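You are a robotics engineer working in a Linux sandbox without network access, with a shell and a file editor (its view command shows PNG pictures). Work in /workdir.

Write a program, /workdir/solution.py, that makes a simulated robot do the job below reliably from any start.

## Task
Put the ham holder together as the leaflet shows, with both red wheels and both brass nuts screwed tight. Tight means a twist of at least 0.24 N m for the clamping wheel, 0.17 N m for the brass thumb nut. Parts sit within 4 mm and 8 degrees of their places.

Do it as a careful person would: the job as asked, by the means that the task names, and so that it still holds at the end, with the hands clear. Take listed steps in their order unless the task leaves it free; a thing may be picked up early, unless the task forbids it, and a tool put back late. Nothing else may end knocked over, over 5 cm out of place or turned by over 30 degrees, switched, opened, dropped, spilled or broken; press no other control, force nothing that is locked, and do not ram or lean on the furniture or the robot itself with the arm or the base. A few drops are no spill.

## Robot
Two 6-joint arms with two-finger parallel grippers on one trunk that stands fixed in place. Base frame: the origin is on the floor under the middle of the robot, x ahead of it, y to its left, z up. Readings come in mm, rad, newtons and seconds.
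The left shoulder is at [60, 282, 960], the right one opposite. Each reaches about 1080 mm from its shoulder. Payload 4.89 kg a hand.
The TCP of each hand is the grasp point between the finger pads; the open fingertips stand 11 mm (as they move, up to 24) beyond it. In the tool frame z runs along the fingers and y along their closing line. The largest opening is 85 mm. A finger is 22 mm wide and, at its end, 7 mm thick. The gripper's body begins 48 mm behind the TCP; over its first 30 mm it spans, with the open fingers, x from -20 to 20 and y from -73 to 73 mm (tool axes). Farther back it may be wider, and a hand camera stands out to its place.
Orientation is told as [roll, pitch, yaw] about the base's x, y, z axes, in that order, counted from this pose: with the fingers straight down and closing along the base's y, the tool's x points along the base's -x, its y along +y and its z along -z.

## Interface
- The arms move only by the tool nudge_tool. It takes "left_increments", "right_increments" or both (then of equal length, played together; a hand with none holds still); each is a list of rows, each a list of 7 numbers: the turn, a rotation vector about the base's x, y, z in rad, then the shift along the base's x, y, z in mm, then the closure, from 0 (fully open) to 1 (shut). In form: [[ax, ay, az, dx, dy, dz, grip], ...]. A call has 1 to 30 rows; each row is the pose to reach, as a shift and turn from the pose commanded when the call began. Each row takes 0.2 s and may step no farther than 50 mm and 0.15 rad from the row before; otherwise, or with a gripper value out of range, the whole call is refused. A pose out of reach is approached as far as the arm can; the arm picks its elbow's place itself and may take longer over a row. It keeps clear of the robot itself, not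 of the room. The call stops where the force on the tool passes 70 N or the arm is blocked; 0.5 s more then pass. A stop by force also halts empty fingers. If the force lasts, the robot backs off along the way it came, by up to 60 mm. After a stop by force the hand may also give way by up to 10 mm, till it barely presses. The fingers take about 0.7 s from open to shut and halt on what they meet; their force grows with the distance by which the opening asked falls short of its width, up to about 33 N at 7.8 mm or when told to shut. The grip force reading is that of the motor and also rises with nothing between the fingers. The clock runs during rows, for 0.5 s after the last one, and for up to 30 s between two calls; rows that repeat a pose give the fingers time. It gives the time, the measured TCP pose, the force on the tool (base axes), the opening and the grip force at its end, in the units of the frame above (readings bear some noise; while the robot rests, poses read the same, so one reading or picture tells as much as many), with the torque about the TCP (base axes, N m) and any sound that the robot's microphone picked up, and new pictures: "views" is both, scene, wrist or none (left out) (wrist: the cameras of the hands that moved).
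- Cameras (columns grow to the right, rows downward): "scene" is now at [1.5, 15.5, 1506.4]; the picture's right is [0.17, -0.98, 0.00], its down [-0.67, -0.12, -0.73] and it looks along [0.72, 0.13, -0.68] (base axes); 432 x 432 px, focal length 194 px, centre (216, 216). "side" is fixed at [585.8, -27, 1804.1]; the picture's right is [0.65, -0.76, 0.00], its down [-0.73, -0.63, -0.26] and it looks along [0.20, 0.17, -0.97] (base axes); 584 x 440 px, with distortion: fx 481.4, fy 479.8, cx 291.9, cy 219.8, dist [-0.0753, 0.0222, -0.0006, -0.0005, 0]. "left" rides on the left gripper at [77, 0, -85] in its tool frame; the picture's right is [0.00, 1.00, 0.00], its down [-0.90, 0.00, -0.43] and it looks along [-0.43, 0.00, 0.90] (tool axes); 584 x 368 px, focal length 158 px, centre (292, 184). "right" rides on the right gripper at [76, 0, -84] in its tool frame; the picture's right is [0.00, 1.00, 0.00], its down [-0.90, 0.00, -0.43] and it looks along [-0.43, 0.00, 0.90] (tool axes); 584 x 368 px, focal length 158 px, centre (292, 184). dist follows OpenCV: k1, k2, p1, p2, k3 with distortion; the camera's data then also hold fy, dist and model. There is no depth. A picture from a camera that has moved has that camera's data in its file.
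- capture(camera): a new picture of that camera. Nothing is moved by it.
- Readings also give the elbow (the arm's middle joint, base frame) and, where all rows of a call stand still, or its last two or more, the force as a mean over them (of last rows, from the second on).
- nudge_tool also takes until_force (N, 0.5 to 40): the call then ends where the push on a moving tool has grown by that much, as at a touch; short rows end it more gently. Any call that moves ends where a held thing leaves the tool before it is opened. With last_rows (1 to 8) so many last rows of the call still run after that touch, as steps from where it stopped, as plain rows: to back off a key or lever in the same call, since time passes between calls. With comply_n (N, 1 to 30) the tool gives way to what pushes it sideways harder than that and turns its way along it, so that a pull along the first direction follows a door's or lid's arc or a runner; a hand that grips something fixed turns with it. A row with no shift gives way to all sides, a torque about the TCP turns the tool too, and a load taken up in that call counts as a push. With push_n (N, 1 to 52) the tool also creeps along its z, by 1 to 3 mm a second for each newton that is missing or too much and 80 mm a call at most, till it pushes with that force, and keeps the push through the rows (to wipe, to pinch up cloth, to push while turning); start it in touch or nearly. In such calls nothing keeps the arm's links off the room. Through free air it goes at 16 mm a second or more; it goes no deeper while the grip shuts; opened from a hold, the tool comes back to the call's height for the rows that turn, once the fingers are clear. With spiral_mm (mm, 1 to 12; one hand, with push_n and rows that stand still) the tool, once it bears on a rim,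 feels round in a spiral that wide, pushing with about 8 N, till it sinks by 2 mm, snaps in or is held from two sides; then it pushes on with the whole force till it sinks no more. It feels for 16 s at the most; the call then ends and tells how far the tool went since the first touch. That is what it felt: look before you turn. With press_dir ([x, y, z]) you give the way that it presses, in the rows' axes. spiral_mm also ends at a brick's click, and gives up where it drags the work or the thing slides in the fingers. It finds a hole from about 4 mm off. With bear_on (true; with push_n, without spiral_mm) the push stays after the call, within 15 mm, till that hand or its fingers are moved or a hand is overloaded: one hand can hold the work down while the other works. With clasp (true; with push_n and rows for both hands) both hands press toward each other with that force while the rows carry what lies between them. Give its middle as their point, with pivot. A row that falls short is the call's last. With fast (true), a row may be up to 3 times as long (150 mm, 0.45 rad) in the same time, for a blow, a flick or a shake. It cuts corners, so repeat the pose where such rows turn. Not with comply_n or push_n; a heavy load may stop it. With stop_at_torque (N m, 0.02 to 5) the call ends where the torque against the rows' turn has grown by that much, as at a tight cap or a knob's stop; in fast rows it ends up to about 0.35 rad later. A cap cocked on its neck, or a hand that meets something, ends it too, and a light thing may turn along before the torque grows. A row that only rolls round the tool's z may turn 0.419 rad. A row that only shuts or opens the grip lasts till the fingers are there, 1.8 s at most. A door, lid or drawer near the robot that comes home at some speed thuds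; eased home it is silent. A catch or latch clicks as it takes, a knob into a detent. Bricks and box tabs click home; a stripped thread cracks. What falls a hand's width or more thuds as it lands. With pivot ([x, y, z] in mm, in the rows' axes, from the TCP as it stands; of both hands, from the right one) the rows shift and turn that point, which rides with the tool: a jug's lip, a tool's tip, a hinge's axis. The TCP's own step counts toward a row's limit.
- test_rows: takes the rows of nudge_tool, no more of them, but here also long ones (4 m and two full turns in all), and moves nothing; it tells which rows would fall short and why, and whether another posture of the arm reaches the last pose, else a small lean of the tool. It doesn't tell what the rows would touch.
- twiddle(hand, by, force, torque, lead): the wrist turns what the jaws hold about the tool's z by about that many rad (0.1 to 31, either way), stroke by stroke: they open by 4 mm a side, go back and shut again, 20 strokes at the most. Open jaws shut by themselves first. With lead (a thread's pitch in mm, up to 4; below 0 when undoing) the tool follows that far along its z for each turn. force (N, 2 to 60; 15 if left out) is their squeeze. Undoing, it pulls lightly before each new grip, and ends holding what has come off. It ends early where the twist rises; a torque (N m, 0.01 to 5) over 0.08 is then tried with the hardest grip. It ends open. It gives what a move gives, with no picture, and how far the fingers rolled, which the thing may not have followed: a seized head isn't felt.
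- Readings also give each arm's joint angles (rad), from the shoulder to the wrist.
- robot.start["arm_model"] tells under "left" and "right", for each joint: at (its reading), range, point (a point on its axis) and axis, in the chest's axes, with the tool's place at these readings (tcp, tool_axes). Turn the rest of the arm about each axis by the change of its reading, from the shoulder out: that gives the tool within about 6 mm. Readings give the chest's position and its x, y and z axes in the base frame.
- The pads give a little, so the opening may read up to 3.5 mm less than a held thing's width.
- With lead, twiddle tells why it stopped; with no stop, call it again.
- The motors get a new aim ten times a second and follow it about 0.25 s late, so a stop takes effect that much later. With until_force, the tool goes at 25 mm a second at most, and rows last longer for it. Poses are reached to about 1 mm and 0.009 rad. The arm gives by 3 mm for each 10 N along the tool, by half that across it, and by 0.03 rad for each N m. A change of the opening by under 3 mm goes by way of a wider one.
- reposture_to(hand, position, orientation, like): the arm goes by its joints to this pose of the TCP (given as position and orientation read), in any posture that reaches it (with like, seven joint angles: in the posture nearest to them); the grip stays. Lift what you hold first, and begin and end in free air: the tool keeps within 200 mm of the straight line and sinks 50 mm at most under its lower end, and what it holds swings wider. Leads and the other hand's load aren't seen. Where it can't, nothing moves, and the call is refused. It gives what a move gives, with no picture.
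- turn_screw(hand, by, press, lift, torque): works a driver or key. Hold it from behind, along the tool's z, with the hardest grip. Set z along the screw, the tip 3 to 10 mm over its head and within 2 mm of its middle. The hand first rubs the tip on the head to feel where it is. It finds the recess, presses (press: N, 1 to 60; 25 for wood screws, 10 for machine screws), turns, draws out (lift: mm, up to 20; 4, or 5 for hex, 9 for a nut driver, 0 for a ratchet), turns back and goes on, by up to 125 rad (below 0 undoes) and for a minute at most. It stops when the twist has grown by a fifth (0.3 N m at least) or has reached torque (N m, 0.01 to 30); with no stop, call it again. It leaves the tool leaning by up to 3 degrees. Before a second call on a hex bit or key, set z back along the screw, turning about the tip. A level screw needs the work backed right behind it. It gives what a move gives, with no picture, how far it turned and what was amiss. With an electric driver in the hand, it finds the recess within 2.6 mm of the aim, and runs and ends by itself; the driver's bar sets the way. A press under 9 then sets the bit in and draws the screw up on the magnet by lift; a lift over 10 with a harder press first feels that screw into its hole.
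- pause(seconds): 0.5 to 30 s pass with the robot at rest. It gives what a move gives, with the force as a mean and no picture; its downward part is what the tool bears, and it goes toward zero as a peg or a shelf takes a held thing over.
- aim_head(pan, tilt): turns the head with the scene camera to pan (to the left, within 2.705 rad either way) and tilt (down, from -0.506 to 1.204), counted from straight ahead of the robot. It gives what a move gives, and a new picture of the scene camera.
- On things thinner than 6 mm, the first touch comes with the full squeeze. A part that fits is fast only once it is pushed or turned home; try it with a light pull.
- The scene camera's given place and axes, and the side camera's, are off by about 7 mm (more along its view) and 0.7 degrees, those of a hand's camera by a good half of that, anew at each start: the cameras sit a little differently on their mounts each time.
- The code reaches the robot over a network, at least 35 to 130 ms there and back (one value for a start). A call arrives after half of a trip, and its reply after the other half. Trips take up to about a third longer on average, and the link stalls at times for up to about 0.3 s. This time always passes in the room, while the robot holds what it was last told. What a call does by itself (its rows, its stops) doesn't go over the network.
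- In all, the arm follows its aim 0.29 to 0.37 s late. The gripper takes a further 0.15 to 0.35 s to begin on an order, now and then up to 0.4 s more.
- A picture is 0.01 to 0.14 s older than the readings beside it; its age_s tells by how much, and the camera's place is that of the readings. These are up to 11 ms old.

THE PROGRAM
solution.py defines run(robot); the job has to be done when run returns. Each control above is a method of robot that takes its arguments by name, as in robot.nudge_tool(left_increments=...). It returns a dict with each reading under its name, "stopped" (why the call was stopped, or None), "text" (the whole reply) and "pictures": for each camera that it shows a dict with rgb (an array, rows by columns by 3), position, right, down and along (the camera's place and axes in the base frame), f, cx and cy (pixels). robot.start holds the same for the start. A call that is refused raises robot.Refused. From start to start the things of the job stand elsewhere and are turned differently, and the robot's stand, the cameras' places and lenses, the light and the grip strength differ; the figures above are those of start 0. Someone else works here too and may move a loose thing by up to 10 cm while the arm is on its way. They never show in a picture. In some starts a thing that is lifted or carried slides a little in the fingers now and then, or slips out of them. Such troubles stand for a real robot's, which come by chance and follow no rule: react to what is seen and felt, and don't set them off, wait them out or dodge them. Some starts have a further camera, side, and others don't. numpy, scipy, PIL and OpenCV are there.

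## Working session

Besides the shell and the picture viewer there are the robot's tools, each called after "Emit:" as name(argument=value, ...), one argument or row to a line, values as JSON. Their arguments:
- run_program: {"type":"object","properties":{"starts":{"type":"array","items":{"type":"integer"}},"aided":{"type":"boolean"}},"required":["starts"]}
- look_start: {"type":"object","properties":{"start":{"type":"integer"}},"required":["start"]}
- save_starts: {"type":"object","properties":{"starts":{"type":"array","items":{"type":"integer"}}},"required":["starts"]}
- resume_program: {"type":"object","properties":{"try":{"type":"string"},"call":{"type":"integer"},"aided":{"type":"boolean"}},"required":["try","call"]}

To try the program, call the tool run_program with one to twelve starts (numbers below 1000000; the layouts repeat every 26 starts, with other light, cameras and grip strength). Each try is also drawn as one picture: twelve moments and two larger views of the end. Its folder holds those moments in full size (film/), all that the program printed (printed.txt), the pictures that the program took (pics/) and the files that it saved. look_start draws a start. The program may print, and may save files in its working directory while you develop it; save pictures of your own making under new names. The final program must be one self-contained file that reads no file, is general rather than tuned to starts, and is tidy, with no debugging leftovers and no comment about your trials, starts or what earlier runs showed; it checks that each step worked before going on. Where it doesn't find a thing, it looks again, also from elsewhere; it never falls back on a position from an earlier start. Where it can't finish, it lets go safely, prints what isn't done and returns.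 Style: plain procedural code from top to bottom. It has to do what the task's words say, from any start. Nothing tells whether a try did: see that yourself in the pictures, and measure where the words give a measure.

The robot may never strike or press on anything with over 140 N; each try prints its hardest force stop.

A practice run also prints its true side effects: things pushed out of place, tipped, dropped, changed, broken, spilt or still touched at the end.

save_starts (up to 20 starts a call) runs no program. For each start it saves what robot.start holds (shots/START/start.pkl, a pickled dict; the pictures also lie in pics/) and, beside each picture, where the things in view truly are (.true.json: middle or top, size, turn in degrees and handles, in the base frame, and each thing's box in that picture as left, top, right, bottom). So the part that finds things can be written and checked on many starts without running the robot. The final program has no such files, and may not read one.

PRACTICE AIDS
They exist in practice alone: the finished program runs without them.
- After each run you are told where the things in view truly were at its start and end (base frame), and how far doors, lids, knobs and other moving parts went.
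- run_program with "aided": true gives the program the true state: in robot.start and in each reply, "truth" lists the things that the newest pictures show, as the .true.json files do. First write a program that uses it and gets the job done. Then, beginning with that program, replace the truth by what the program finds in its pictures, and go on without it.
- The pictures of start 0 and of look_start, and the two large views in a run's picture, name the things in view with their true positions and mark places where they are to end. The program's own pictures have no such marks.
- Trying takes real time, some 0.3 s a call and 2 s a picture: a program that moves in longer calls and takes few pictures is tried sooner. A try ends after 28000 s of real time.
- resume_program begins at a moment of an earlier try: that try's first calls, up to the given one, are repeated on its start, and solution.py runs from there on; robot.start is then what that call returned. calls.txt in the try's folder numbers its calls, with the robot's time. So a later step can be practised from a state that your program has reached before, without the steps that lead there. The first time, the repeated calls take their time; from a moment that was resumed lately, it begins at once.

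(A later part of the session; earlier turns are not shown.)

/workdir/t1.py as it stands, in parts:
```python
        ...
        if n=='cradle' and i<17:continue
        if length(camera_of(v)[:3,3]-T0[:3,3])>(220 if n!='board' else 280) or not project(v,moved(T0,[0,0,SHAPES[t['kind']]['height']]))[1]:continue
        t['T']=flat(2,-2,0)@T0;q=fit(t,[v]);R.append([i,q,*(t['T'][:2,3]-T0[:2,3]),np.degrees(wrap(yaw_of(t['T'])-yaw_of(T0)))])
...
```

View /workdir/v/a.png

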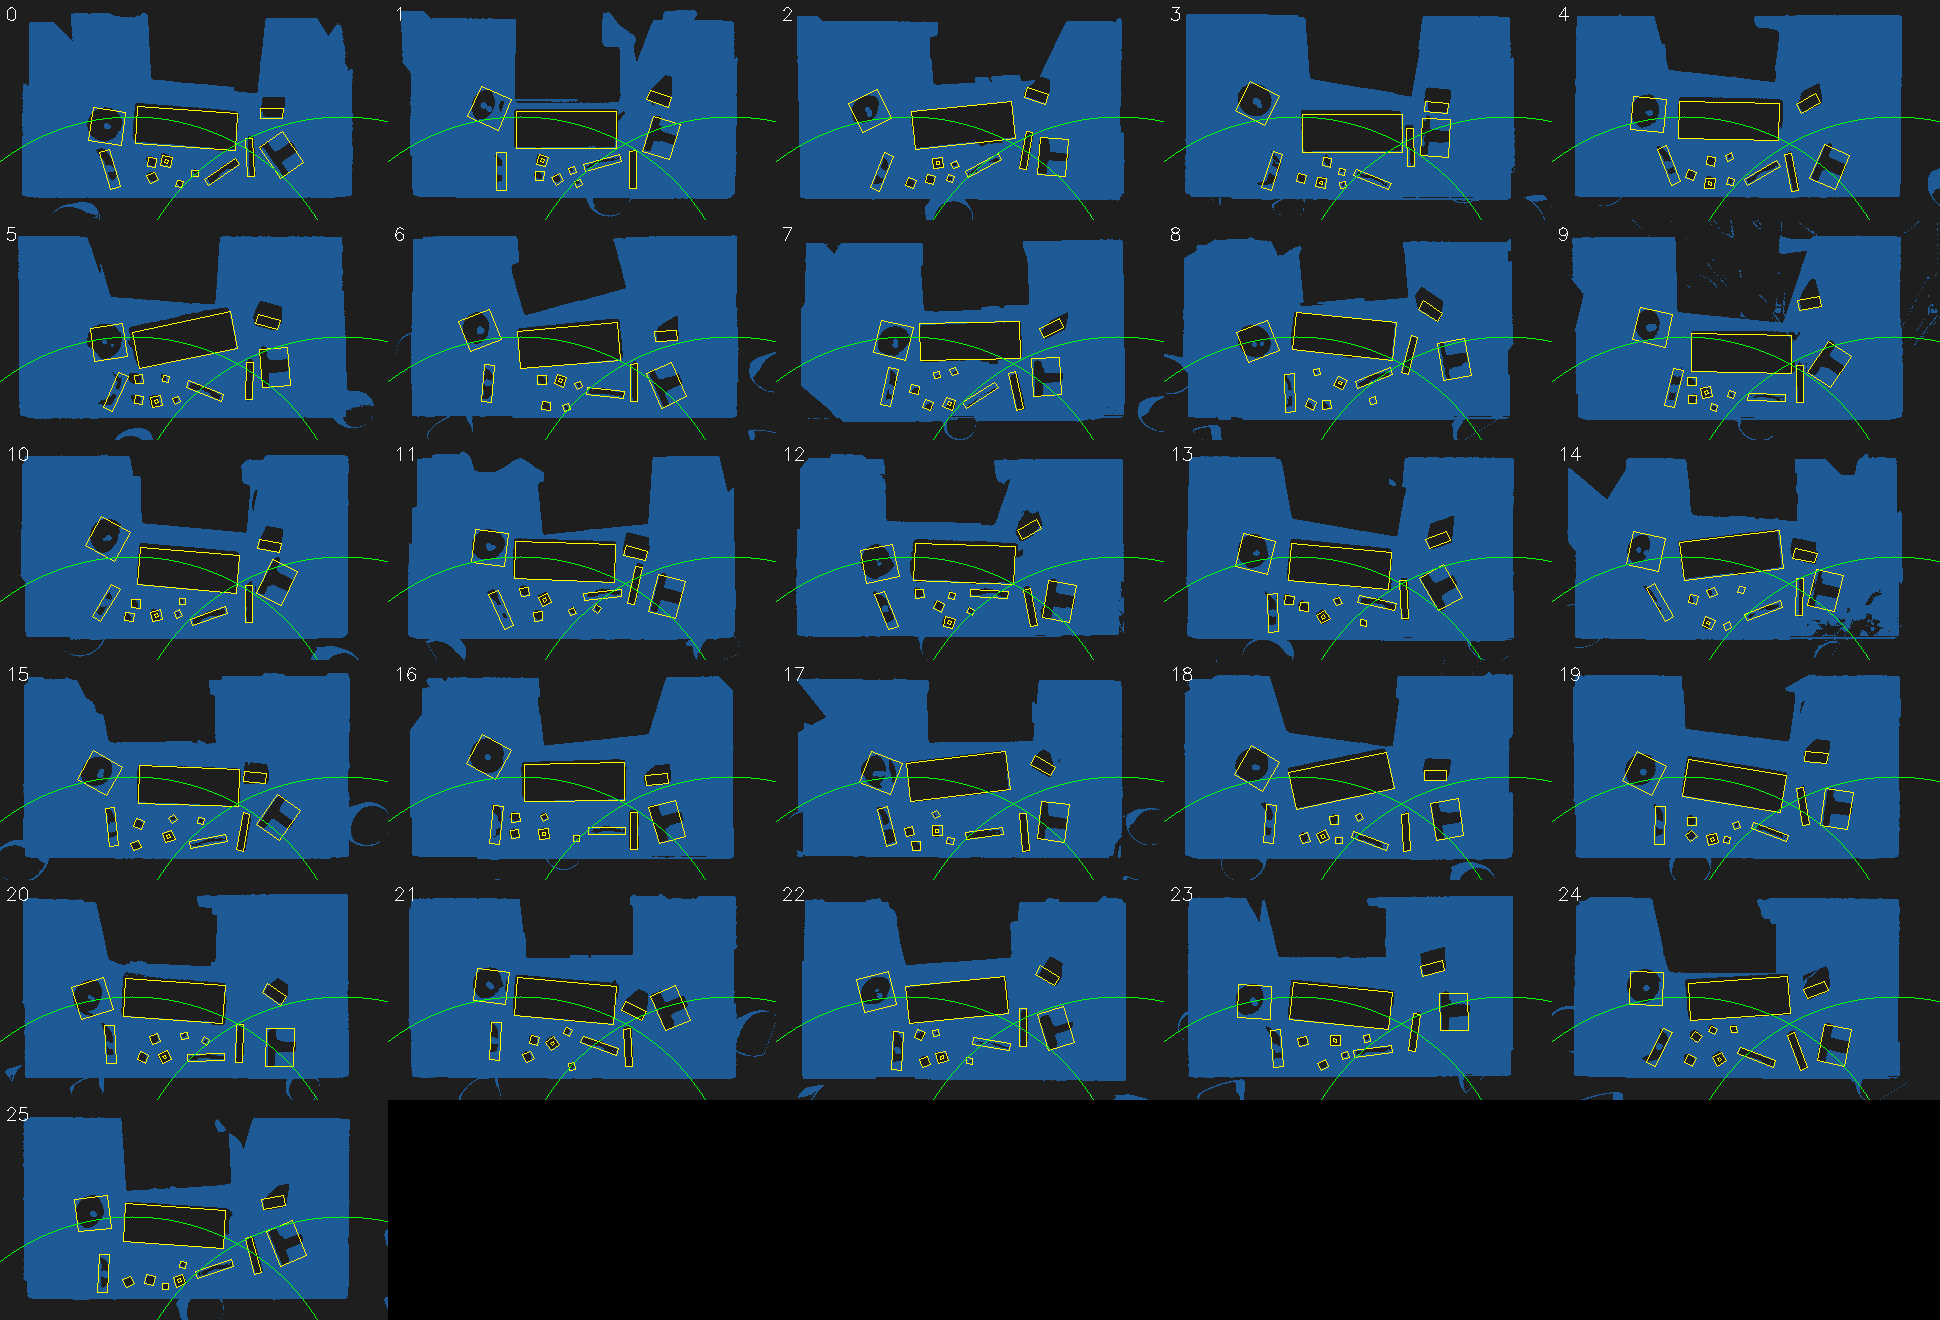

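```bash
cd /workdir; sed -i "s/moved(T0,\[0,0,SHAPES\[t\['kind'\]\]\['height'\]\])/moved(T0,[0,0,20 if n!='post' else 100])/" t1.py; python3 t1.py
```

```text
build 0.9639840126037598 {'board': (3320, 3963, 4499), 'dish': (819, 1556, 1684), 'cradle': (544, 1808, 1856), 'wheel': (589, 439, 583), 'nut': (408, 236, 344), 'holder': (200, 711, 719), 'dowel': (576, 277, 349), 'post': (418, 2545, 2553), 'arm': (1187, 2924, 3114), 'saddle': (460, 1854, 1874), 'bar': (400, 1193, 1233)}
8.282819509506226
left [-1.04 -2.29  6.11] [ 0.24  0.29 -0.02]
right [-1.93 -1.13 -9.77] [ 0.12  0.03 -0.01]
739.6308266956045
board [881.96 204.6  739.63] -94.53 15 q [0.71 0.81] rms [3.   1.23 0.19]
dish [890.97 522.58 739.63] -81.47 4 q [0.97 0.97] rms [0.28 0.91 0.95]Traceback (most recent call last):
  File "/workdir/t1.py", line 19, in <module>
    t['T']=T0;R=np.array(R);print(n,T0[:3,3],np.degrees(yaw_of(T0)).round(2),len(R),'q',np.sort(R[:,1])[[0,len(R)//2]],'rms',np.sqrt((R[R[:,1]>.5,2:]**2).mean(0)))
                                                                                                ~^^^^^
IndexError: too many indices for array: array is 1-dimensional, but 2 were indexed
```

```bash
cd /workdir; ls -la . src runs; cat src/a_models.py
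```

```text
.:
total 2288
drwxr-xr-x  8 agent agent    4096 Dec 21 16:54 .
drwxr-xr-x 22 root  root     4096 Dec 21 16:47 ..
-rw-r--r--  1 agent agent    3643 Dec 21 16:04 P.pkl
-rw-r--r--  1 agent agent    3673 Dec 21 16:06 P2.pkl
-rw-r--r--  1 agent agent     769 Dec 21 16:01 ba.py
-rw-r--r--  1 agent agent    1882 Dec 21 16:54 dev.py
-rw-r--r--  1 agent agent     877 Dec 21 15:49 e1.py
-rw-r--r--  1 agent agent    2106 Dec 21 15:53 e2.py
-rw-r--r--  1 agent agent    1579 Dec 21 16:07 e3.py
-rw-r--r--  1 agent agent 2220704 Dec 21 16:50 free.pkl
-rw-r--r--  1 agent agent     871 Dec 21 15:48 lay.py
-rw-r--r--  1 agent agent    9341 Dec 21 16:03 meas.py
-rw-r--r--  1 agent agent    1171 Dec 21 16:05 meas2.py
-rw-r--r--  1 agent agent    1494 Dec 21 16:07 meas3.py
-rw-r--r--  1 agent agent     532 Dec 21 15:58 mont.py
drwxr-xr-x  2 agent agent    4096 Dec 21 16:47 pics
drwxr-xr-x  6 agent agent    4096 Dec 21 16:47 runs
drwxr-xr-x 28 agent agent    4096 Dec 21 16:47 shots
-rw-r--r--  1 agent agent    3359 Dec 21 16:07 solution.py
-rw-r--r--  1 agent agent    1260 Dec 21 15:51 sr.py
drwxr-xr-x  2 agent agent    4096 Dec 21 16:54 src
drwxr-xr-x  3 agent agent    4096 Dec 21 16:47 start0
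-rw-r--r--  1 agent agent    1447 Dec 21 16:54 t1.py
-rw-r--r--  1 agent agent    1616 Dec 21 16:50 tabmap.py
-rw-r--r--  1 agent agent     789 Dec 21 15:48 tri.py
-rw-r--r--  1 agent agent     362 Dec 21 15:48 up.py
drwxr-xr-x  2 agent agent    4096 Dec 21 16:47 v
-rw-r--r--  1 agent agent    1780 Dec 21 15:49 xlib.py

runs:
total 24
drwxr-xr-x 6 agent agent 4096 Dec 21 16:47 .
drwxr-xr-x 8 agent agent 4096 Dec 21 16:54 ..
drwxr-xr-x 3 agent agent 4096 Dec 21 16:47 002_start1
drwxr-xr-x 2 agent agent 4096 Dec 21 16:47 004_start0
drwxr-xr-x 2 agent agent 4096 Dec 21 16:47 005_start0
drwxr-xr-x 2 agent agent 4096 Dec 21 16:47 006_start0

src:
total 32
drwxr-xr-x 2 agent agent 4096 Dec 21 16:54 .
drwxr-xr-x 8 agent agent 4096 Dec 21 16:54 ..
-rw-r--r-- 1 agent agent 8762 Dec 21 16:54 a_models.py
-rw-r--r-- 1 agent agent 9204 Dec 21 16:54 b_vision.py
"""Put the ham holder together as its leaflet shows.

The hand cameras are calibrated on the parts themselves, and every part is located by fitting
its edge model to the pictures: on the table, in the fingers and again once it is in place.
The left hand does the fitting with its fingers upright. The board is slid to where that hand
reaches all of it, and parts that lie out of its reach are first brought nearer.

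Lengths are in mm, angles in rad, poses are 4 x 4 matrices in the base frame.
"""
import cv2
import numpy as np
from scipy.ndimage import distance_transform_edt
from scipy.spatial import ConvexHull, cKDTree
from scipy.spatial.transform import Rotation


# ---------------------------------------------------------------- geometry

def pose(xyz=(0, 0, 0), turn=(0, 0, 0)):
    T = np.eye(4)
    T[:3, :3] = Rotation.from_rotvec(turn).as_matrix()
    T[:3, 3] = xyz
    return T


def flat(x, y, z, yaw=0.0):
    return pose((x, y, z), (0, 0, yaw))


def moved(T, points):
    return np.asarray(points, float) @ T[:3, :3].T + T[:3, 3]


def inv(T):
    return np.linalg.inv(T)


def yaw_of(T):
    return np.arctan2(T[1, 0] - T[0, 1], T[0, 0] + T[1, 1])


def tilt_of(T):
    return np.arccos(np.clip(T[2, 2], -1, 1))


def turn_of(T):
    return Rotation.from_matrix(T[:3, :3]).as_rotvec()


def wrap(angle, period=2 * np.pi):
    return (angle + period / 2) % period - period / 2


def length(v):
    return np.linalg.norm(v, axis=-1)


def unit(v):
    return v / (length(v)[..., None] + 1e-12)


# ---------------------------------------------------------------- shapes of the parts

def box(x0, x1, y0, y1, z0, z1):
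    return np.array([(x, y, z) for x in (x0, x1) for y in (y0, y1) for z in (z0, z1)], float)


def ring(r, z, x=0.0, y=0.0, n=24):
    a = np.arange(n) * 2 * np.pi / n
    return np.c_[x + r * np.cos(a), y + r * np.sin(a), np.full(n, float(z))]


def peg(r, z0, z1, x=0.0, y=0.0, chamfer=0.0, n=24):
    rings = [ring(r, z0, x, y, n), ring(r, z1 - chamfer, x, y, n), ring(r - chamfer, z1, x, y, n)]
    return np.vstack(rings)


def mirrored(half_width, corners):
    """A (y, z) profile drawn out along x, and its mirror image."""
    return [np.array([(x, side * y, z) for x in (-half_width, half_width) for y, z in corners], float)
            for side in (1, -1)]


def planes_of(points):
    return np.unique(ConvexHull(points).equations.round(6), axis=0)


def depth_in(planes, points):
    """How far points lie inside a convex solid; below 0 they are outside."""
    return -(points @ planes[:, :3].T + planes[:, 3]).max(1)


def hull_edges(points, spacing):
    """Samples along a convex solid's edges: place, tangent, both face normals, spacing."""
    hull = ConvexHull(points)
    rows = []
    for i, (corners, others) in enumerate(zip(hull.simplices, hull.neighbors)):
        for k, j in enumerate(others):
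            a, b = hull.equations[i, :3], hull.equations[j, :3]
            if i < j and a @ b < 0.9999:
                p, q = points[np.delete(corners, k)]
                n = max(1, int(length(q - p) / spacing))
                rows += [[*(p + (q - p) * (m + 0.5) / n), *unit(q - p), *a, *b, length(q - p) / n]
                         for m in range(n)]
    return np.array(rows)


def hull_skin(points, spacing):
    """Evenly strewn samples of a convex solid's surface: place and normal."""
    hull = ConvexHull(points)
    a, b, c = points[hull.simplices].transpose(1, 0, 2)
    area = np.cumsum(length(np.cross(b - a, c - a)) / 2)
    k = np.arange(max(12, int(area[-1] / spacing ** 2))) + 0.5
    face = np.searchsorted(area, k / len(k) * area[-1])
    u, v = np.sqrt(k * 0.7549 % 1)[:, None], (k * 0.5698 % 1)[:, None]
    return np.c_[a[face] * (1 - u) + b[face] * u * (1 - v) + c[face] * u * v, hull.equations[face, :3]]


def shape(colour, pieces, studs=(), rims=(), period=2 * np.pi, spacing=2.0, hollow=False):
    """The model of a part, from convex pieces, studs on them and the rims (r, z, x, y) of holes.

    period is the turn about its upright axis after which it looks the same.
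    """
    solids = [*pieces, *studs]
    planes = [planes_of(s) for s in solids]
    edges, skin = [], []
    for i, solid in enumerate(solids):
        e = hull_edges(solid, spacing if i < len(pieces) else 2.0)
        s = hull_skin(solid, 1.5 * spacing if i < len(pieces) else 4.0)
        for other in planes[:i] + planes[i + 1:]:
            e = e[depth_in(other, e[:, :3]) < -0.01]
            s = s[depth_in(other, s[:, :3]) < -0.01]
        edges.append(e)
        skin.append(s)
    for r, z, x, y in rims:
        n = int(max(12, np.pi * r))
        up = np.tile([0.0, 0.0, 1.0 if z > 0 else -1.0], (n, 1))
        tangent = np.cross(up, ring(1, 0, n=n))
        edges.append(np.c_[ring(r, z, x, y, n), tangent, up, 0 * up, np.full(n, 2 * np.pi * r / n)])
    corners = np.vstack(solids)
    return dict(colour=colour, period=period, planes=planes, hollow=hollow, edges=np.vstack(edges),
                skin=np.vstack(skin[:len(pieces)]), cloud=np.vstack([corners] + [s[:, :3] for s in skin]),
                corners=corners[ConvexHull(corners).vertices], radius=length(corners[:, :2]).max(),
                height=corners[:, 2].max())


# Each part has its origin in its underside; on the board, all x axes point to the rod's end.
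BOARD_TOP, BOSS_X, STUD_TOP, POST_X, ROD_TOP = 24.0, -115.0, 59.0, 140.0, 169.0
HOLE_X, ARM_STUD_X, ARM_STUD_Y, ARM_STUD_TOP = 25.0, -50.0, 60.0, 64.0
ROUND = 1e-6

SHAPES = {
    "board": shape(
        "wood", [np.vstack([box(-200 + i, 200 - i, -75 + i, 75 - i, z, BOARD_TOP - z)
                            for i, z in ((0, 3), (0.88, 0.88), (3, 0))])],
        studs=[box(BOSS_X - 9.8, BOSS_X + 9.8, -9.8, 9.8, BOARD_TOP, 29.5),
               peg(3.9, 29.5, STUD_TOP, BOSS_X, chamfer=0.7, n=16),
               peg(6, BOARD_TOP, 38, POST_X - HOLE_X, chamfer=1, n=16),
               peg(4, BOARD_TOP, ROD_TOP, POST_X + HOLE_X, chamfer=0.7, n=16)], spacing=4.0),
    "dish": shape("grey", [np.vstack([ring(58, 0, n=64), ring(66, 17, n=64)])],
                  rims=[(15, 3, 0, 0), (62.5, 17, 0, 0)], period=ROUND, spacing=3.0, hollow=True),
    "cradle": shape(
        "black", [*mirrored(20, [(10.9, 0), (10.9, 4), (42, 0), (42, 4)]),
                  *mirrored(20, [(42, 0), (42, 4), (76, 42), (76, 46)]),
                  box(10.9, 20, -10.9, 10.9, 0, 4), box(-20, -10.9, -10.9, 10.9, 0, 4)], period=np.pi),
    "wheel": shape("red", [peg(17.03, 0, 20, n=48)], rims=[(4.45, 20, 0, 0)], period=ROUND),
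    "nut": shape("brass", [peg(12.15, 0, 16, chamfer=0.4, n=36)], rims=[(3.4, 16, 0, 0)], period=ROUND),
    "holder": shape("white", [box(-20, 20, -20, 20, 0, 20)], period=np.pi / 2),
    "dowel": shape("wood", [peg(6, 0, 32, chamfer=1)], period=ROUND, spacing=1.5),
    "post": shape("wood", [box(-45, 45, -20, 20, 0, 110)],
                  rims=[(6.4, 110, -HOLE_X, 0), (4.65, 110, HOLE_X, 0)], spacing=2.5),
    "arm": shape(
        "brown", [box(-34, 45, -20, 20, 0, 20), box(-66, -34, -75, 75, 0, 20)],
        studs=[peg(2.9, 20, ARM_STUD_TOP, ARM_STUD_X, y, chamfer=0.5, n=12) for y in (-ARM_STUD_Y, ARM_STUD_Y)],
        rims=[(6.35, 20, -HOLE_X, 0), (4.6, 20, HOLE_X, 0)]),
    "saddle": shape("wood", mirrored(14, [(0, 0), (0, 10), (36, 26), (75, 26), (75, 0)]),
                    rims=[(3.55, 26, 0, -ARM_STUD_Y), (3.55, 26, 0, ARM_STUD_Y)], period=np.pi),
    "bar": shape(
        "black", [box(-14, 14, -16, 16, 16, 21), *mirrored(14, [(16, 16), (16, 21), (36, 0), (36, 5)]),
                  *mirrored(14, [(36, 0), (36, 5), (75, 0), (75, 5)])],
        rims=[(3.6, 5, 0, -ARM_STUD_Y), (3.6, 5, 0, ARM_STUD_Y)], period=np.pi),
}


def tip_reach(gap):
    """How far the fingertips stand beyond the TCP."""
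    return float(np.interp(gap, [0, 12, 25, 38.5, 51.4, 68.2, 85.3], [24, 24.4, 24, 22.8, 20.8, 16.8, 11.2]))


def hand_solids(gap):
    """Convex solids that hold the fingers, the gripper's body, the camera and the wrist (tool frame)."""
    tip, g = tip_reach(gap), gap / 2
    solids = []
    for side in (1, -1):
        mirror = np.array([1, side, 1])
        solids.append(np.vstack([box(-11, 11, g, g + 7.5, tip - 38, tip),
                                 box(-8, 8, g, g + 14, tip - 38, tip - 18)]) * mirror)
        solids.append(np.vstack([box(-14, 14, g, g + 22, tip - 42, tip - 38),
                                 box(-20, 20, g - 4, g + 31, tip - 62, tip - 52)]) * mirror)
        solids.append(np.vstack([box(-20, 20, g - 4, g + 31, tip - 62, tip - 52),
                                 box(-20, 20, 0, 48, -95, -52)]) * mirror)
    solids += [box(-20, 20, -30, 30, -80, -48), peg(42, -150, -72, n=12),
               box(35, 100, -24, 24, -130, -68), peg(62, -310, -150, n=12)]
    return solids
```

```bash
cd /workdir; cat src/b_vision.py; cat dev.py; cat t1.py; cat xlib.py
```

```text
# ---------------------------------------------------------------- what the program knows

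HANDS = ("left", "right")
NOMINAL_TABLE = 740.0
state = {}       # robot, newest readings, table height, camera mounts, map of the table
things = {}      # name -> dict(kind, T, hand that holds it or None, fitted)


def thing(kind, T):
    return dict(kind=kind, T=T, hand=None, fitted=False)


# ---------------------------------------------------------------- pictures

def camera_pose(picture):
    T = pose(picture["position"])
    T[:3, :3] = Rotation.from_matrix(np.c_[picture["right"], picture["down"], picture["along"]]).as_matrix()
    return T


def make_view(hand, picture, gap):
    told = camera_pose(picture)
    return dict(hand=hand, told=told, tool=told @ inv(state["mount"][hand]), f=picture["f"],
                centre=np.array([picture["cx"], picture["cy"]]) - 0.5,
                rgb=cv2.GaussianBlur(picture["rgb"].astype(np.float32), (0, 0), 0.6),
                fingers=[planes_of(s) for s in hand_solids(gap)[:8]])


def camera_of(view):
    return view["told"] @ state["correction"][view["hand"]]


def project(view, points):
    """Pixels of points, and whether they lie within the picture."""
    local = moved(inv(camera_of(view)), points)
    pixel = view["centre"] + view["f"] * local[..., :2] / np.maximum(local[..., 2:], 1.0)
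    size = np.array(view["rgb"].shape[1::-1])
    return pixel, (local[..., 2] > 20) & (pixel > 2).all(-1) & (pixel < size - 3).all(-1)


def sample(image, pixels):
    pixels = np.asarray(pixels, np.float32)
    if pixels.ndim == 2:
        return sample(image, pixels[:, None])[:, 0]
    return cv2.remap(image, pixels[..., 0], pixels[..., 1], cv2.INTER_LINEAR, borderMode=cv2.BORDER_REPLICATE)


def behind(points, eye, solids, margin):
    """Which points the solids, grown by margin, hide from the eye."""
    hidden = np.zeros(len(points), bool)
    for planes in solids:
        a = points @ planes[:, :3].T + planes[:, 3] - margin
        b = planes[:, :3] @ eye + planes[:, 3] - margin
        s = a / (a - b + 1e-12)
        enters = np.where((a > 0) & (b <= 0), s, 0).max(1)
        leaves = np.where((a <= 0) & (b > 0), s, 1).min(1)
        hidden |= (enters < leaves) & ~((a > 0) & (b > 0)).any(1)
    return hidden


def in_sight(view, points, own, others):
    """Which points of the thing own are in the picture and not hidden by it, the fingers or others."""
    eye = camera_of(view)[:3, 3]
    seen = project(view, points)[1]
    if not seen.any():
        return seen
    aim = unit(points[seen] - eye)
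    index = np.flatnonzero(seen)
    blockers = [(view["tool"], view["fingers"], 1.0)]
    for other in [own] + [o for o in others if o is not own]:
        model = SHAPES[other["kind"]]
        middle = moved(other["T"], [0, 0, model["height"] / 2]) - eye
        near = length(np.cross(aim, middle)).min() < np.hypot(model["radius"], model["height"] / 2)
        if near and not (model["hollow"] and (other is own or own["fitted"] or own["hand"])):
            blockers.append((other["T"], model["planes"], -0.15 if other is own else -0.5))
    for T, solids, margin in blockers:
        index = index[~behind(moved(inv(T), points[index]), moved(inv(T), eye), solids, margin)]
    seen[:] = False
    seen[index] = True
    return seen


def visible_edges(view, own, others):
    """The edge samples of a thing that show in a view: rows of its model, and which are outline."""
    edges = SHAPES[own["kind"]]["edges"]
    to_eye = moved(inv(own["T"]), camera_of(view)[:3, 3]) - edges[:, :3]
    a, b = (to_eye * edges[:, 6:9]).sum(1), (to_eye * edges[:, 9:12]).sum(1)
    rim = ~edges[:, 9:12].any(1)
    outline = np.where(rim, a > 0, a * b < 0)
    crease = (a > 0) & (b > 0) & ((edges[:, 6:9] * edges[:, 9:12]).sum(1) < 0.75)
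    index = np.flatnonzero(outline | crease)
    index = index[in_sight(view, moved(own["T"], edges[index, :3]), own, others)]
    edges, outline = edges[index], outline[index]
    if outline.any() and not outline.all():
        pixel = project(view, moved(own["T"], edges[:, :3]))[0]
        apart = outline | (cKDTree(pixel[outline]).query(pixel)[0] > 3)
        edges, outline = edges[apart], outline[apart]
    return edges, outline


def match_edges(view, own, edges, span):
    """For each edge sample, the picture's edge found across it within about span pixels."""
    points = moved(own["T"], edges[:, :3])
    pixel = project(view, points)[0]
    step = project(view, points + 0.1 * edges[:, 3:6] @ own["T"][:3, :3].T)[0] - pixel
    along = unit(step)
    across = np.c_[-along[:, 1], along[:, 0]]
    s = np.arange(-span - 1.5, span + 1.51, 0.25)
    line = pixel[:, None] + s[:, None] * across[:, None]
    profile = sum(sample(view["rgb"], line + w * along[:, None]) for w in (-0.8, 0, 0.8)) / 3
    slope, s = length(profile[:, 4:] - profile[:, :-4]), s[2:-2]
    peak = (slope[:, 1:-1] >= slope[:, 2:]) & (slope[:, 1:-1] > slope[:, :-2])
    merit = peak * np.minimum(slope[:, 1:-1], 60) * np.exp(-0.5 * (s[1:-1] / span) ** 2)
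    best = merit.argmax(1) + 1
    contrast = slope[np.arange(len(best)), best] * (merit.max(1) > 0)
    share = np.clip(slope - 0.7 * contrast[:, None], 0, None) * (abs(s - s[best, None]) < 1.01)
    offset = (share * s).sum(1) / (share.sum(1) + 1e-9)
    extent = np.minimum(length(step) * 10 * edges[:, 12], 3.0)
    return dict(points=points, across=across, offset=offset, extent=extent,
                sure=np.clip((contrast - 4) / 16, 0, 1))


def slopes(view, match, frame):
    """Change of the matched samples' offsets as they shift along and turn about the axes of frame."""
    camera = camera_of(view)
    local = moved(inv(camera), match["points"])
    n = match["across"]
    grad = np.c_[n, -(n * local[:, :2]).sum(1) / local[:, 2]] * view["f"] / local[:, 2:]
    grad = grad @ camera[:3, :3].T @ frame[:3, :3]
    return np.c_[grad, np.cross(moved(inv(frame), match["points"]), grad)]


def robust_step(J, offset, weight, stiffness, strain, scale):
    """Weighted least squares that discounts outliers, with springs to a first guess."""
    x = np.zeros(J.shape[1])
    for _ in range(8):
        w = weight / (1 + ((offset - J @ x) / scale) ** 2)
        H = J.T @ (J * w[:, None]) + np.diag(stiffness)
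        x = np.linalg.solve(H, J.T @ (w * offset) - stiffness * strain)
    return x


LYING = (30, 30, 0.01, 1e-4, 1e-4, 0.5)      # freedom of a thing that lies flat: x, y, z and the turns


def fit(own, views, freedom=LYING, frame=None, spans=(6, 4, 2.5, 1.5, 1.5)):
    """Move a thing till its edges meet those in the views; returns the share of its outline found."""
    frame = pose(own["T"][:3, 3]) if frame is None else frame
    others = [t for t in things.values() if t["T"] is not None]
    stiffness, strain = 1 / np.array(freedom, float) ** 2, np.zeros(6)
    quality = 0.0
    for span in spans:
        rows = []
        for view in views:
            edges, outline = visible_edges(view, own, others)
            if len(edges) > 3:
                m = match_edges(view, own, edges, span)
                rows.append(np.c_[slopes(view, m, frame), m["offset"], m["sure"], m["extent"], outline])
        if not rows:
            return 0.0
        rows = np.vstack(rows)
        J, (offset, sure, extent, outline) = rows[:, :6], rows[:, 6:].T
        x = robust_step(J, offset, sure * extent * (0.3 + 0.7 * outline), stiffness, strain, span / 3.5)
        strain += x
        own["T"] = frame @ pose(x[:3], x[3:]) @ inv(frame) @ own["T"]
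        found = (abs(offset - J @ x) < 0.9) * np.minimum(2 * sure, 1)
        quality = (found * extent * outline).sum() / ((extent * outline).sum() + 5)
    return quality


def calibrate(views, spans):
    """Fit the cameras' mounts, the table's height and the places of all things to the views at once."""
    lying = [t for t in things.values() if t["T"] is not None]
    size = 13 + 3 * len(lying)
    stiffness = 1 / np.array(2 * [6, 6, 10, 0.02, 0.02, 0.02] + [30] + len(lying) * [30, 30, 0.5]) ** 2
    for span in spans:
        rows = []
        for view in views:
            first = 6 * HANDS.index(view["hand"])
            for k, own in enumerate(lying):
                edges, outline = visible_edges(view, own, lying)
                if len(edges) > 3:
                    m = match_edges(view, own, edges, span)
                    J = np.zeros((len(edges), size))
                    J[:, first:first + 6] = -slopes(view, m, camera_of(view))
                    J[:, [13 + 3 * k, 14 + 3 * k, 12, 15 + 3 * k]] = \
                        slopes(view, m, pose(own["T"][:3, 3]))[:, [0, 1, 2, 5]]
                    rows.append(np.c_[J, m["offset"], m["sure"] * m["extent"] * (0.3 + 0.7 * outline)])
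        rows = np.vstack(rows)
        x = robust_step(rows[:, :size], rows[:, -2], rows[:, -1], stiffness, np.zeros(size), span / 3.5)
        for hand, dx in zip(HANDS, x[:12].reshape(2, 6)):
            state["correction"][hand] = state["correction"][hand] @ pose(dx[:3], dx[3:])
        state["table"] += x[12]
        for own, (dx, dy, turn) in zip(lying, x[13:].reshape(-1, 3)):
            own["T"] = pose((dx, dy, x[12])) @ own["T"] @ flat(0, 0, 0, turn)
"""offline helpers"""
import glob,pickle,time,json,sys
import numpy as np
np.set_printoptions(suppress=True,precision=2,linewidth=170)
exec(''.join(open(f).read() for f in sorted(glob.glob('/workdir/src/[a-y]_*.py'))))
KIND={'ham holder board':'board','fat dish':'dish','ham cradle':'cradle','wooden post':'post','dowel':'dowel','cross arm':'arm','hoof saddle':'saddle','clamp bar':'bar','clamping wheel':'wheel','brass thumb nut':'nut','dowel holder':'holder'}
def true_things(tr):
    out={}
    for t in tr:
        if t['name'] not in KIND: continue
        k=KIND[t['name']];n=k
        if k in('wheel','nut'): n=k+('2' if k+'1' in out else '1')
        T=flat(*t['centre'][:2],t['foot_top_z'][0],np.radians(t['yaw']))
        if k=='arm':T=T@flat(10.5,0,0)
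        out[n]=thing(k,T)
    return out
def init_from_start(st):
    state['mount']={};state['correction']={h:np.eye(4) for h in HANDS};state['table']=740.
    for h in HANDS:
        T=pose(st[h+'_position']);T[:3,:3]=Rotation.from_euler('xyz',st[h+'_orientation']).as_matrix()@np.diag([-1.,1,-1])
        state['mount'][h]=inv(T)@camera_pose(st['pictures'][h])
def overlay(view,k=3,ts=None,fingers=False):
    im=cv2.resize(view['rgb'].clip(0,255).astype(np.uint8),None,fx=k,fy=k,interpolation=cv2.INTER_CUBIC)
    al=[t for t in things.values() if t['T'] is not None]
    for t in (ts or al):
        e,o=visible_edges(view,t,al)
        if len(e):
            for p,oo in zip(project(view,moved(t['T'],e[:,:3]))[0],o):
                cv2.circle(im,tuple(np.round((p+.5)*k-.5).astype(int)),1,(0,255,0) if oo else (0,255,255),-1)
    if fingers:
        for s in hand_solids(fingers)[:8]:
            e=hull_edges(s,1.5);p,ok=project(view,moved(view['tool'],e[:,:3]))
            for q in p[ok]: cv2.circle(im,tuple(np.round((q+.5)*k-.5).astype(int)),1,(255,0,255),-1)
    return np.ascontiguousarray(im[...,::-1])
t0=__import__('time').time()
exec(open('dev.py').read());print('build',time.time()-t0,{k:(len(m['edges']),len(m['skin']),len(m['cloud'])) for k,m in SHAPES.items()})
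L=pickle.load(open('runs/005_start0/log.pkl','rb'))
init_from_start(pickle.load(open('shots/0/start.pkl','rb')))
things.update(true_things(L[20]['truth']))
V=[make_view(l['cam'],l['pic'],l['S'][l['cam']+'_finger_gap']) for l in L]
cr=things.pop('cradle')
sel=[0,5,6,7,8,29,30,31,32,35,36,37,41,42,47]
t0=time.time();calibrate([V[i] for i in sel],(8,6,4,2.5,1.5,1.5));print(time.time()-t0)
for h in HANDS:print(h,state['correction'][h][:3,3],np.degrees(turn_of(state['correction'][h])))
print(state['table'])
things['cradle']=cr;cr['T'][2,3]=state['table']
for n,t in things.items():
    T0=t['T'].copy();R=[]
    for i,v in enumerate(V[:48]):
        if n=='cradle' and i<17:continue
        if length(camera_of(v)[:3,3]-T0[:3,3])>(220 if n!='board' else 280) or not project(v,moved(T0,[0,0,20 if n!='post' else 100]))[1]:continue
        t['T']=flat(2,-2,0)@T0;q=fit(t,[v]);R.append([i,q,*(t['T'][:2,3]-T0[:2,3]),np.degrees(wrap(yaw_of(t['T'])-yaw_of(T0)))])
    t['T']=T0;R=np.array(R);print(n,T0[:3,3],np.degrees(yaw_of(T0)).round(2),len(R),'q',np.sort(R[:,1])[[0,len(R)//2]],'rms',np.sqrt((R[R[:,1]>.5,2:]**2).mean(0)))
cv2.imwrite('v/a.png',np.vstack([overlay(V[6],3,fingers=85.3)[100:],overlay(V[49],3,fingers=19.9)[500:]]))
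pickle.dump((state,things),open('cal0.pkl','wb'))
import pickle
import numpy as np
import cv2
from scipy.spatial.transform import Rotation as Rot

DOWN = np.diag([-1.0, 1.0, -1.0])
S = {}
LOG = []

def keep(r, tag=''):
    for k, v in r.items():
        if k not in ('pictures', 'text'):
            S[k] = v
    return r

def pose(h):
    return np.array(S[h + '_position'], float), Rot.from_euler('xyz', S[h + '_orientation']).as_matrix() @ DOWN

def ori(yaw=0, pitch=0, roll=0):
    return (Rot.from_euler('z', yaw) * Rot.from_euler('y', pitch) * Rot.from_euler('x', roll)).as_matrix() @ DOWN

GRIP = {'left': 0.0, 'right': 0.0}

def move(robot, h, p=None, R=None, grip=None, step=40, **kw):
    p0, R0 = pose(h)
    p = p0 if p is None else np.array(p, float)
    R = R0 if R is None else R
    if grip is not None: GRIP[h] = grip
    rv = Rot.from_matrix(R @ R0.T).as_rotvec()
    d = p - p0
    n = int(max(1, np.ceil(np.linalg.norm(d) / step), np.ceil(np.linalg.norm(rv) / 0.14)))
    if n > 30:
        move(robot, h, p0 + d / 2, Rot.from_rotvec(rv / 2).as_matrix() @ R0, step=step, **kw)
        return move(robot, h, p, R, step=step, **kw)
    rows = [[*map(float, rv * (i + 1) / n), *map(float, d * (i + 1) / n), GRIP[h]] for i in range(n)]
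    r = keep(robot.nudge_tool(**{h + '_increments': rows}, **kw))
    p1, R1 = pose(h)
    print(h, 'move', p.round(1), 'err', (p1 - p).round(1), 'rot', Rot.from_matrix(R1 @ R.T).as_rotvec().round(4), 'F', S[h + '_ft_force'], 'gap', S[h + '_finger_gap'], S[h + '_grip_force'], r['stopped'], 't', S['time_s'])
    return r

def snap(robot, cam, tag=''):
    r = robot.capture(camera=cam)
    pic = r['pictures'][cam]
    LOG.append(dict(tag=tag, cam=cam, pic=pic, S=dict(S), truth=r.get('truth')))
    return pic

def dump(name='log.pkl'):
    pickle.dump(LOG, open(name, 'wb'))
```

View /workdir/start0/pics/000_side.png

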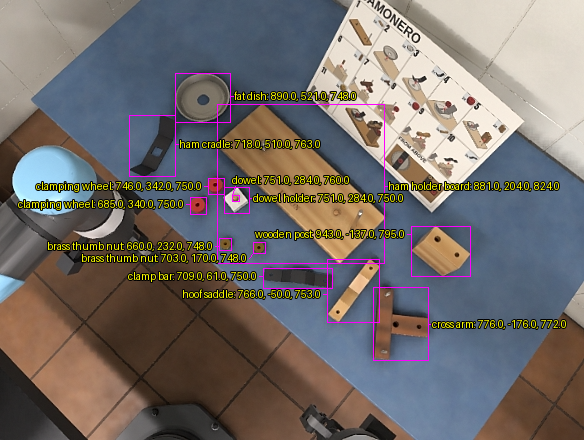

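View /workdir/v/leaf.png

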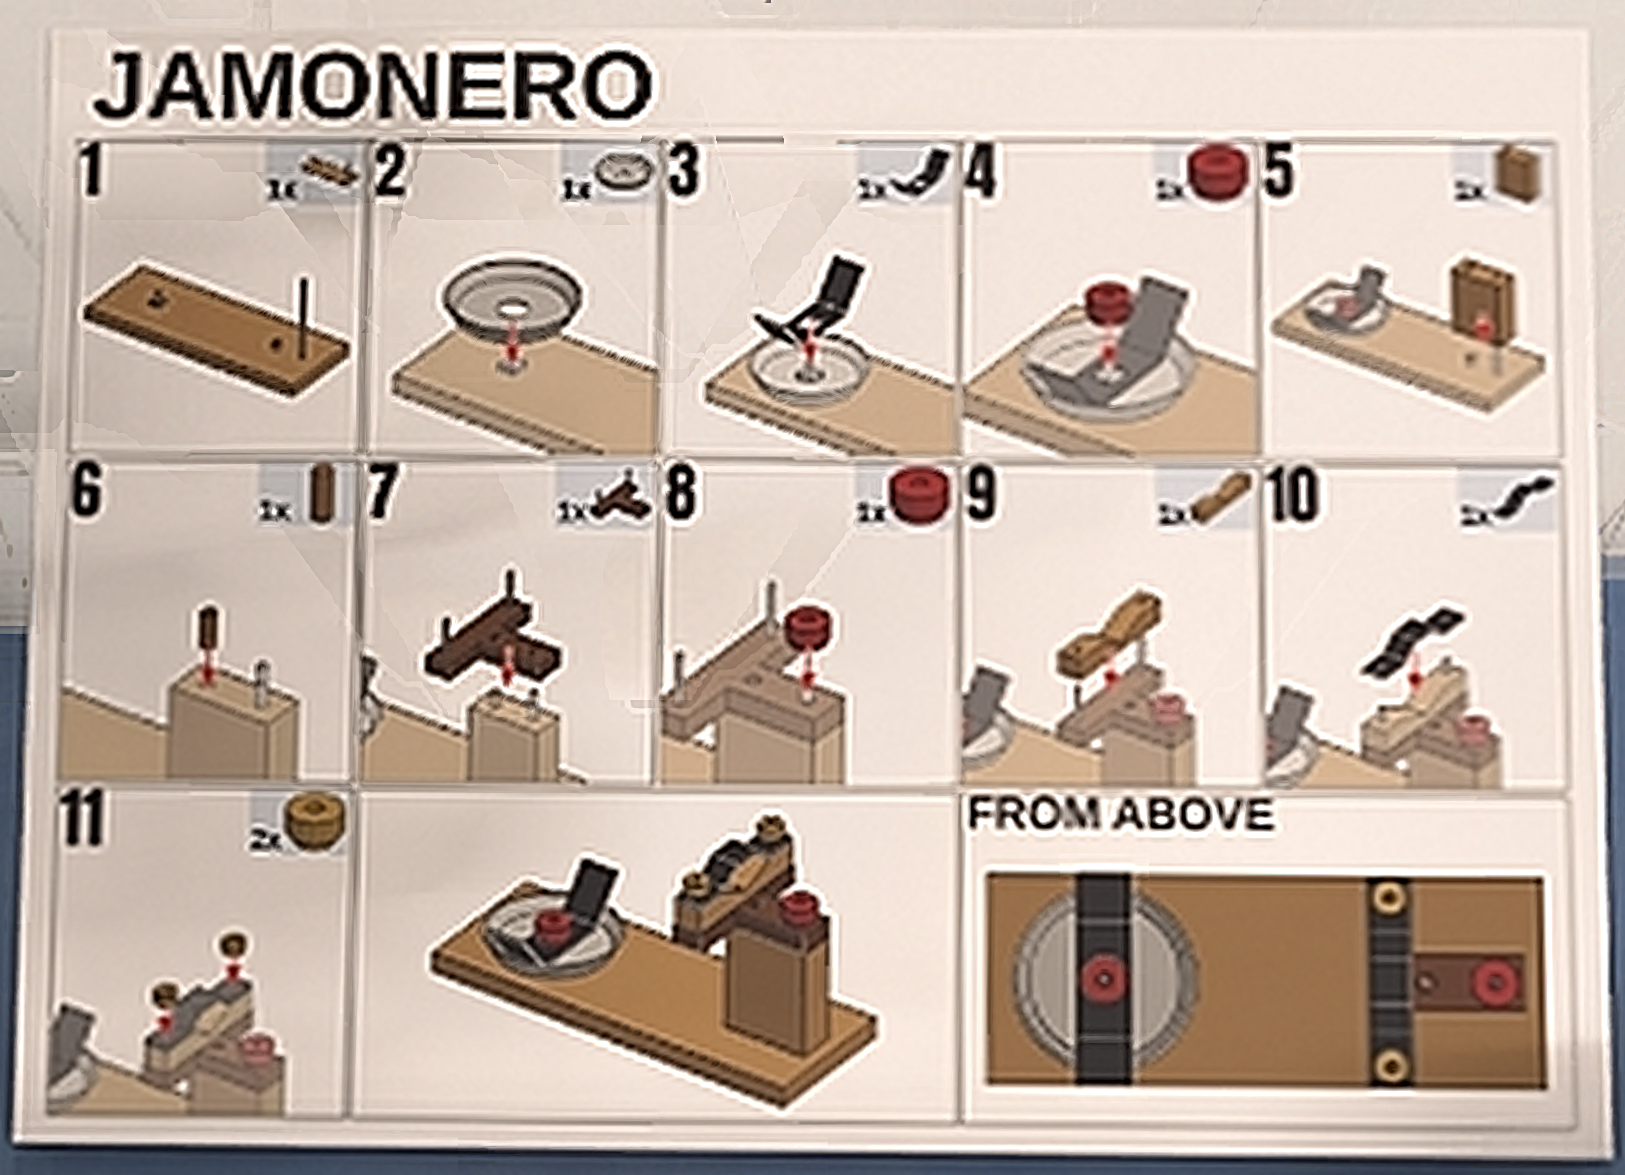

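```bash
cd /workdir; cat shots/0/*.true.json 2>/dev/null | head -5; ls shots/0 shots/0/pics; python -c "
import json,glob
f=sorted(glob.glob('shots/0/**/*side*.true.json',recursive=True))[0]
for t in json.load(open(f)): print(t)
"; nproc; free -m
```

```text
shots/0:
pics
start.pkl

shots/0/pics:
000_left.json
000_left.png
000_left.true.json
000_right.json
000_right.png
000_right.true.json
000_scene.json
000_scene.png
000_scene.true.json
000_side.json
000_side.png
000_side.true.json
time_s
things
2
               total        used        free      shared  buff/cache   available
Mem:            3987         243        3825          13          82        3744
Swap:              0           0           0
```

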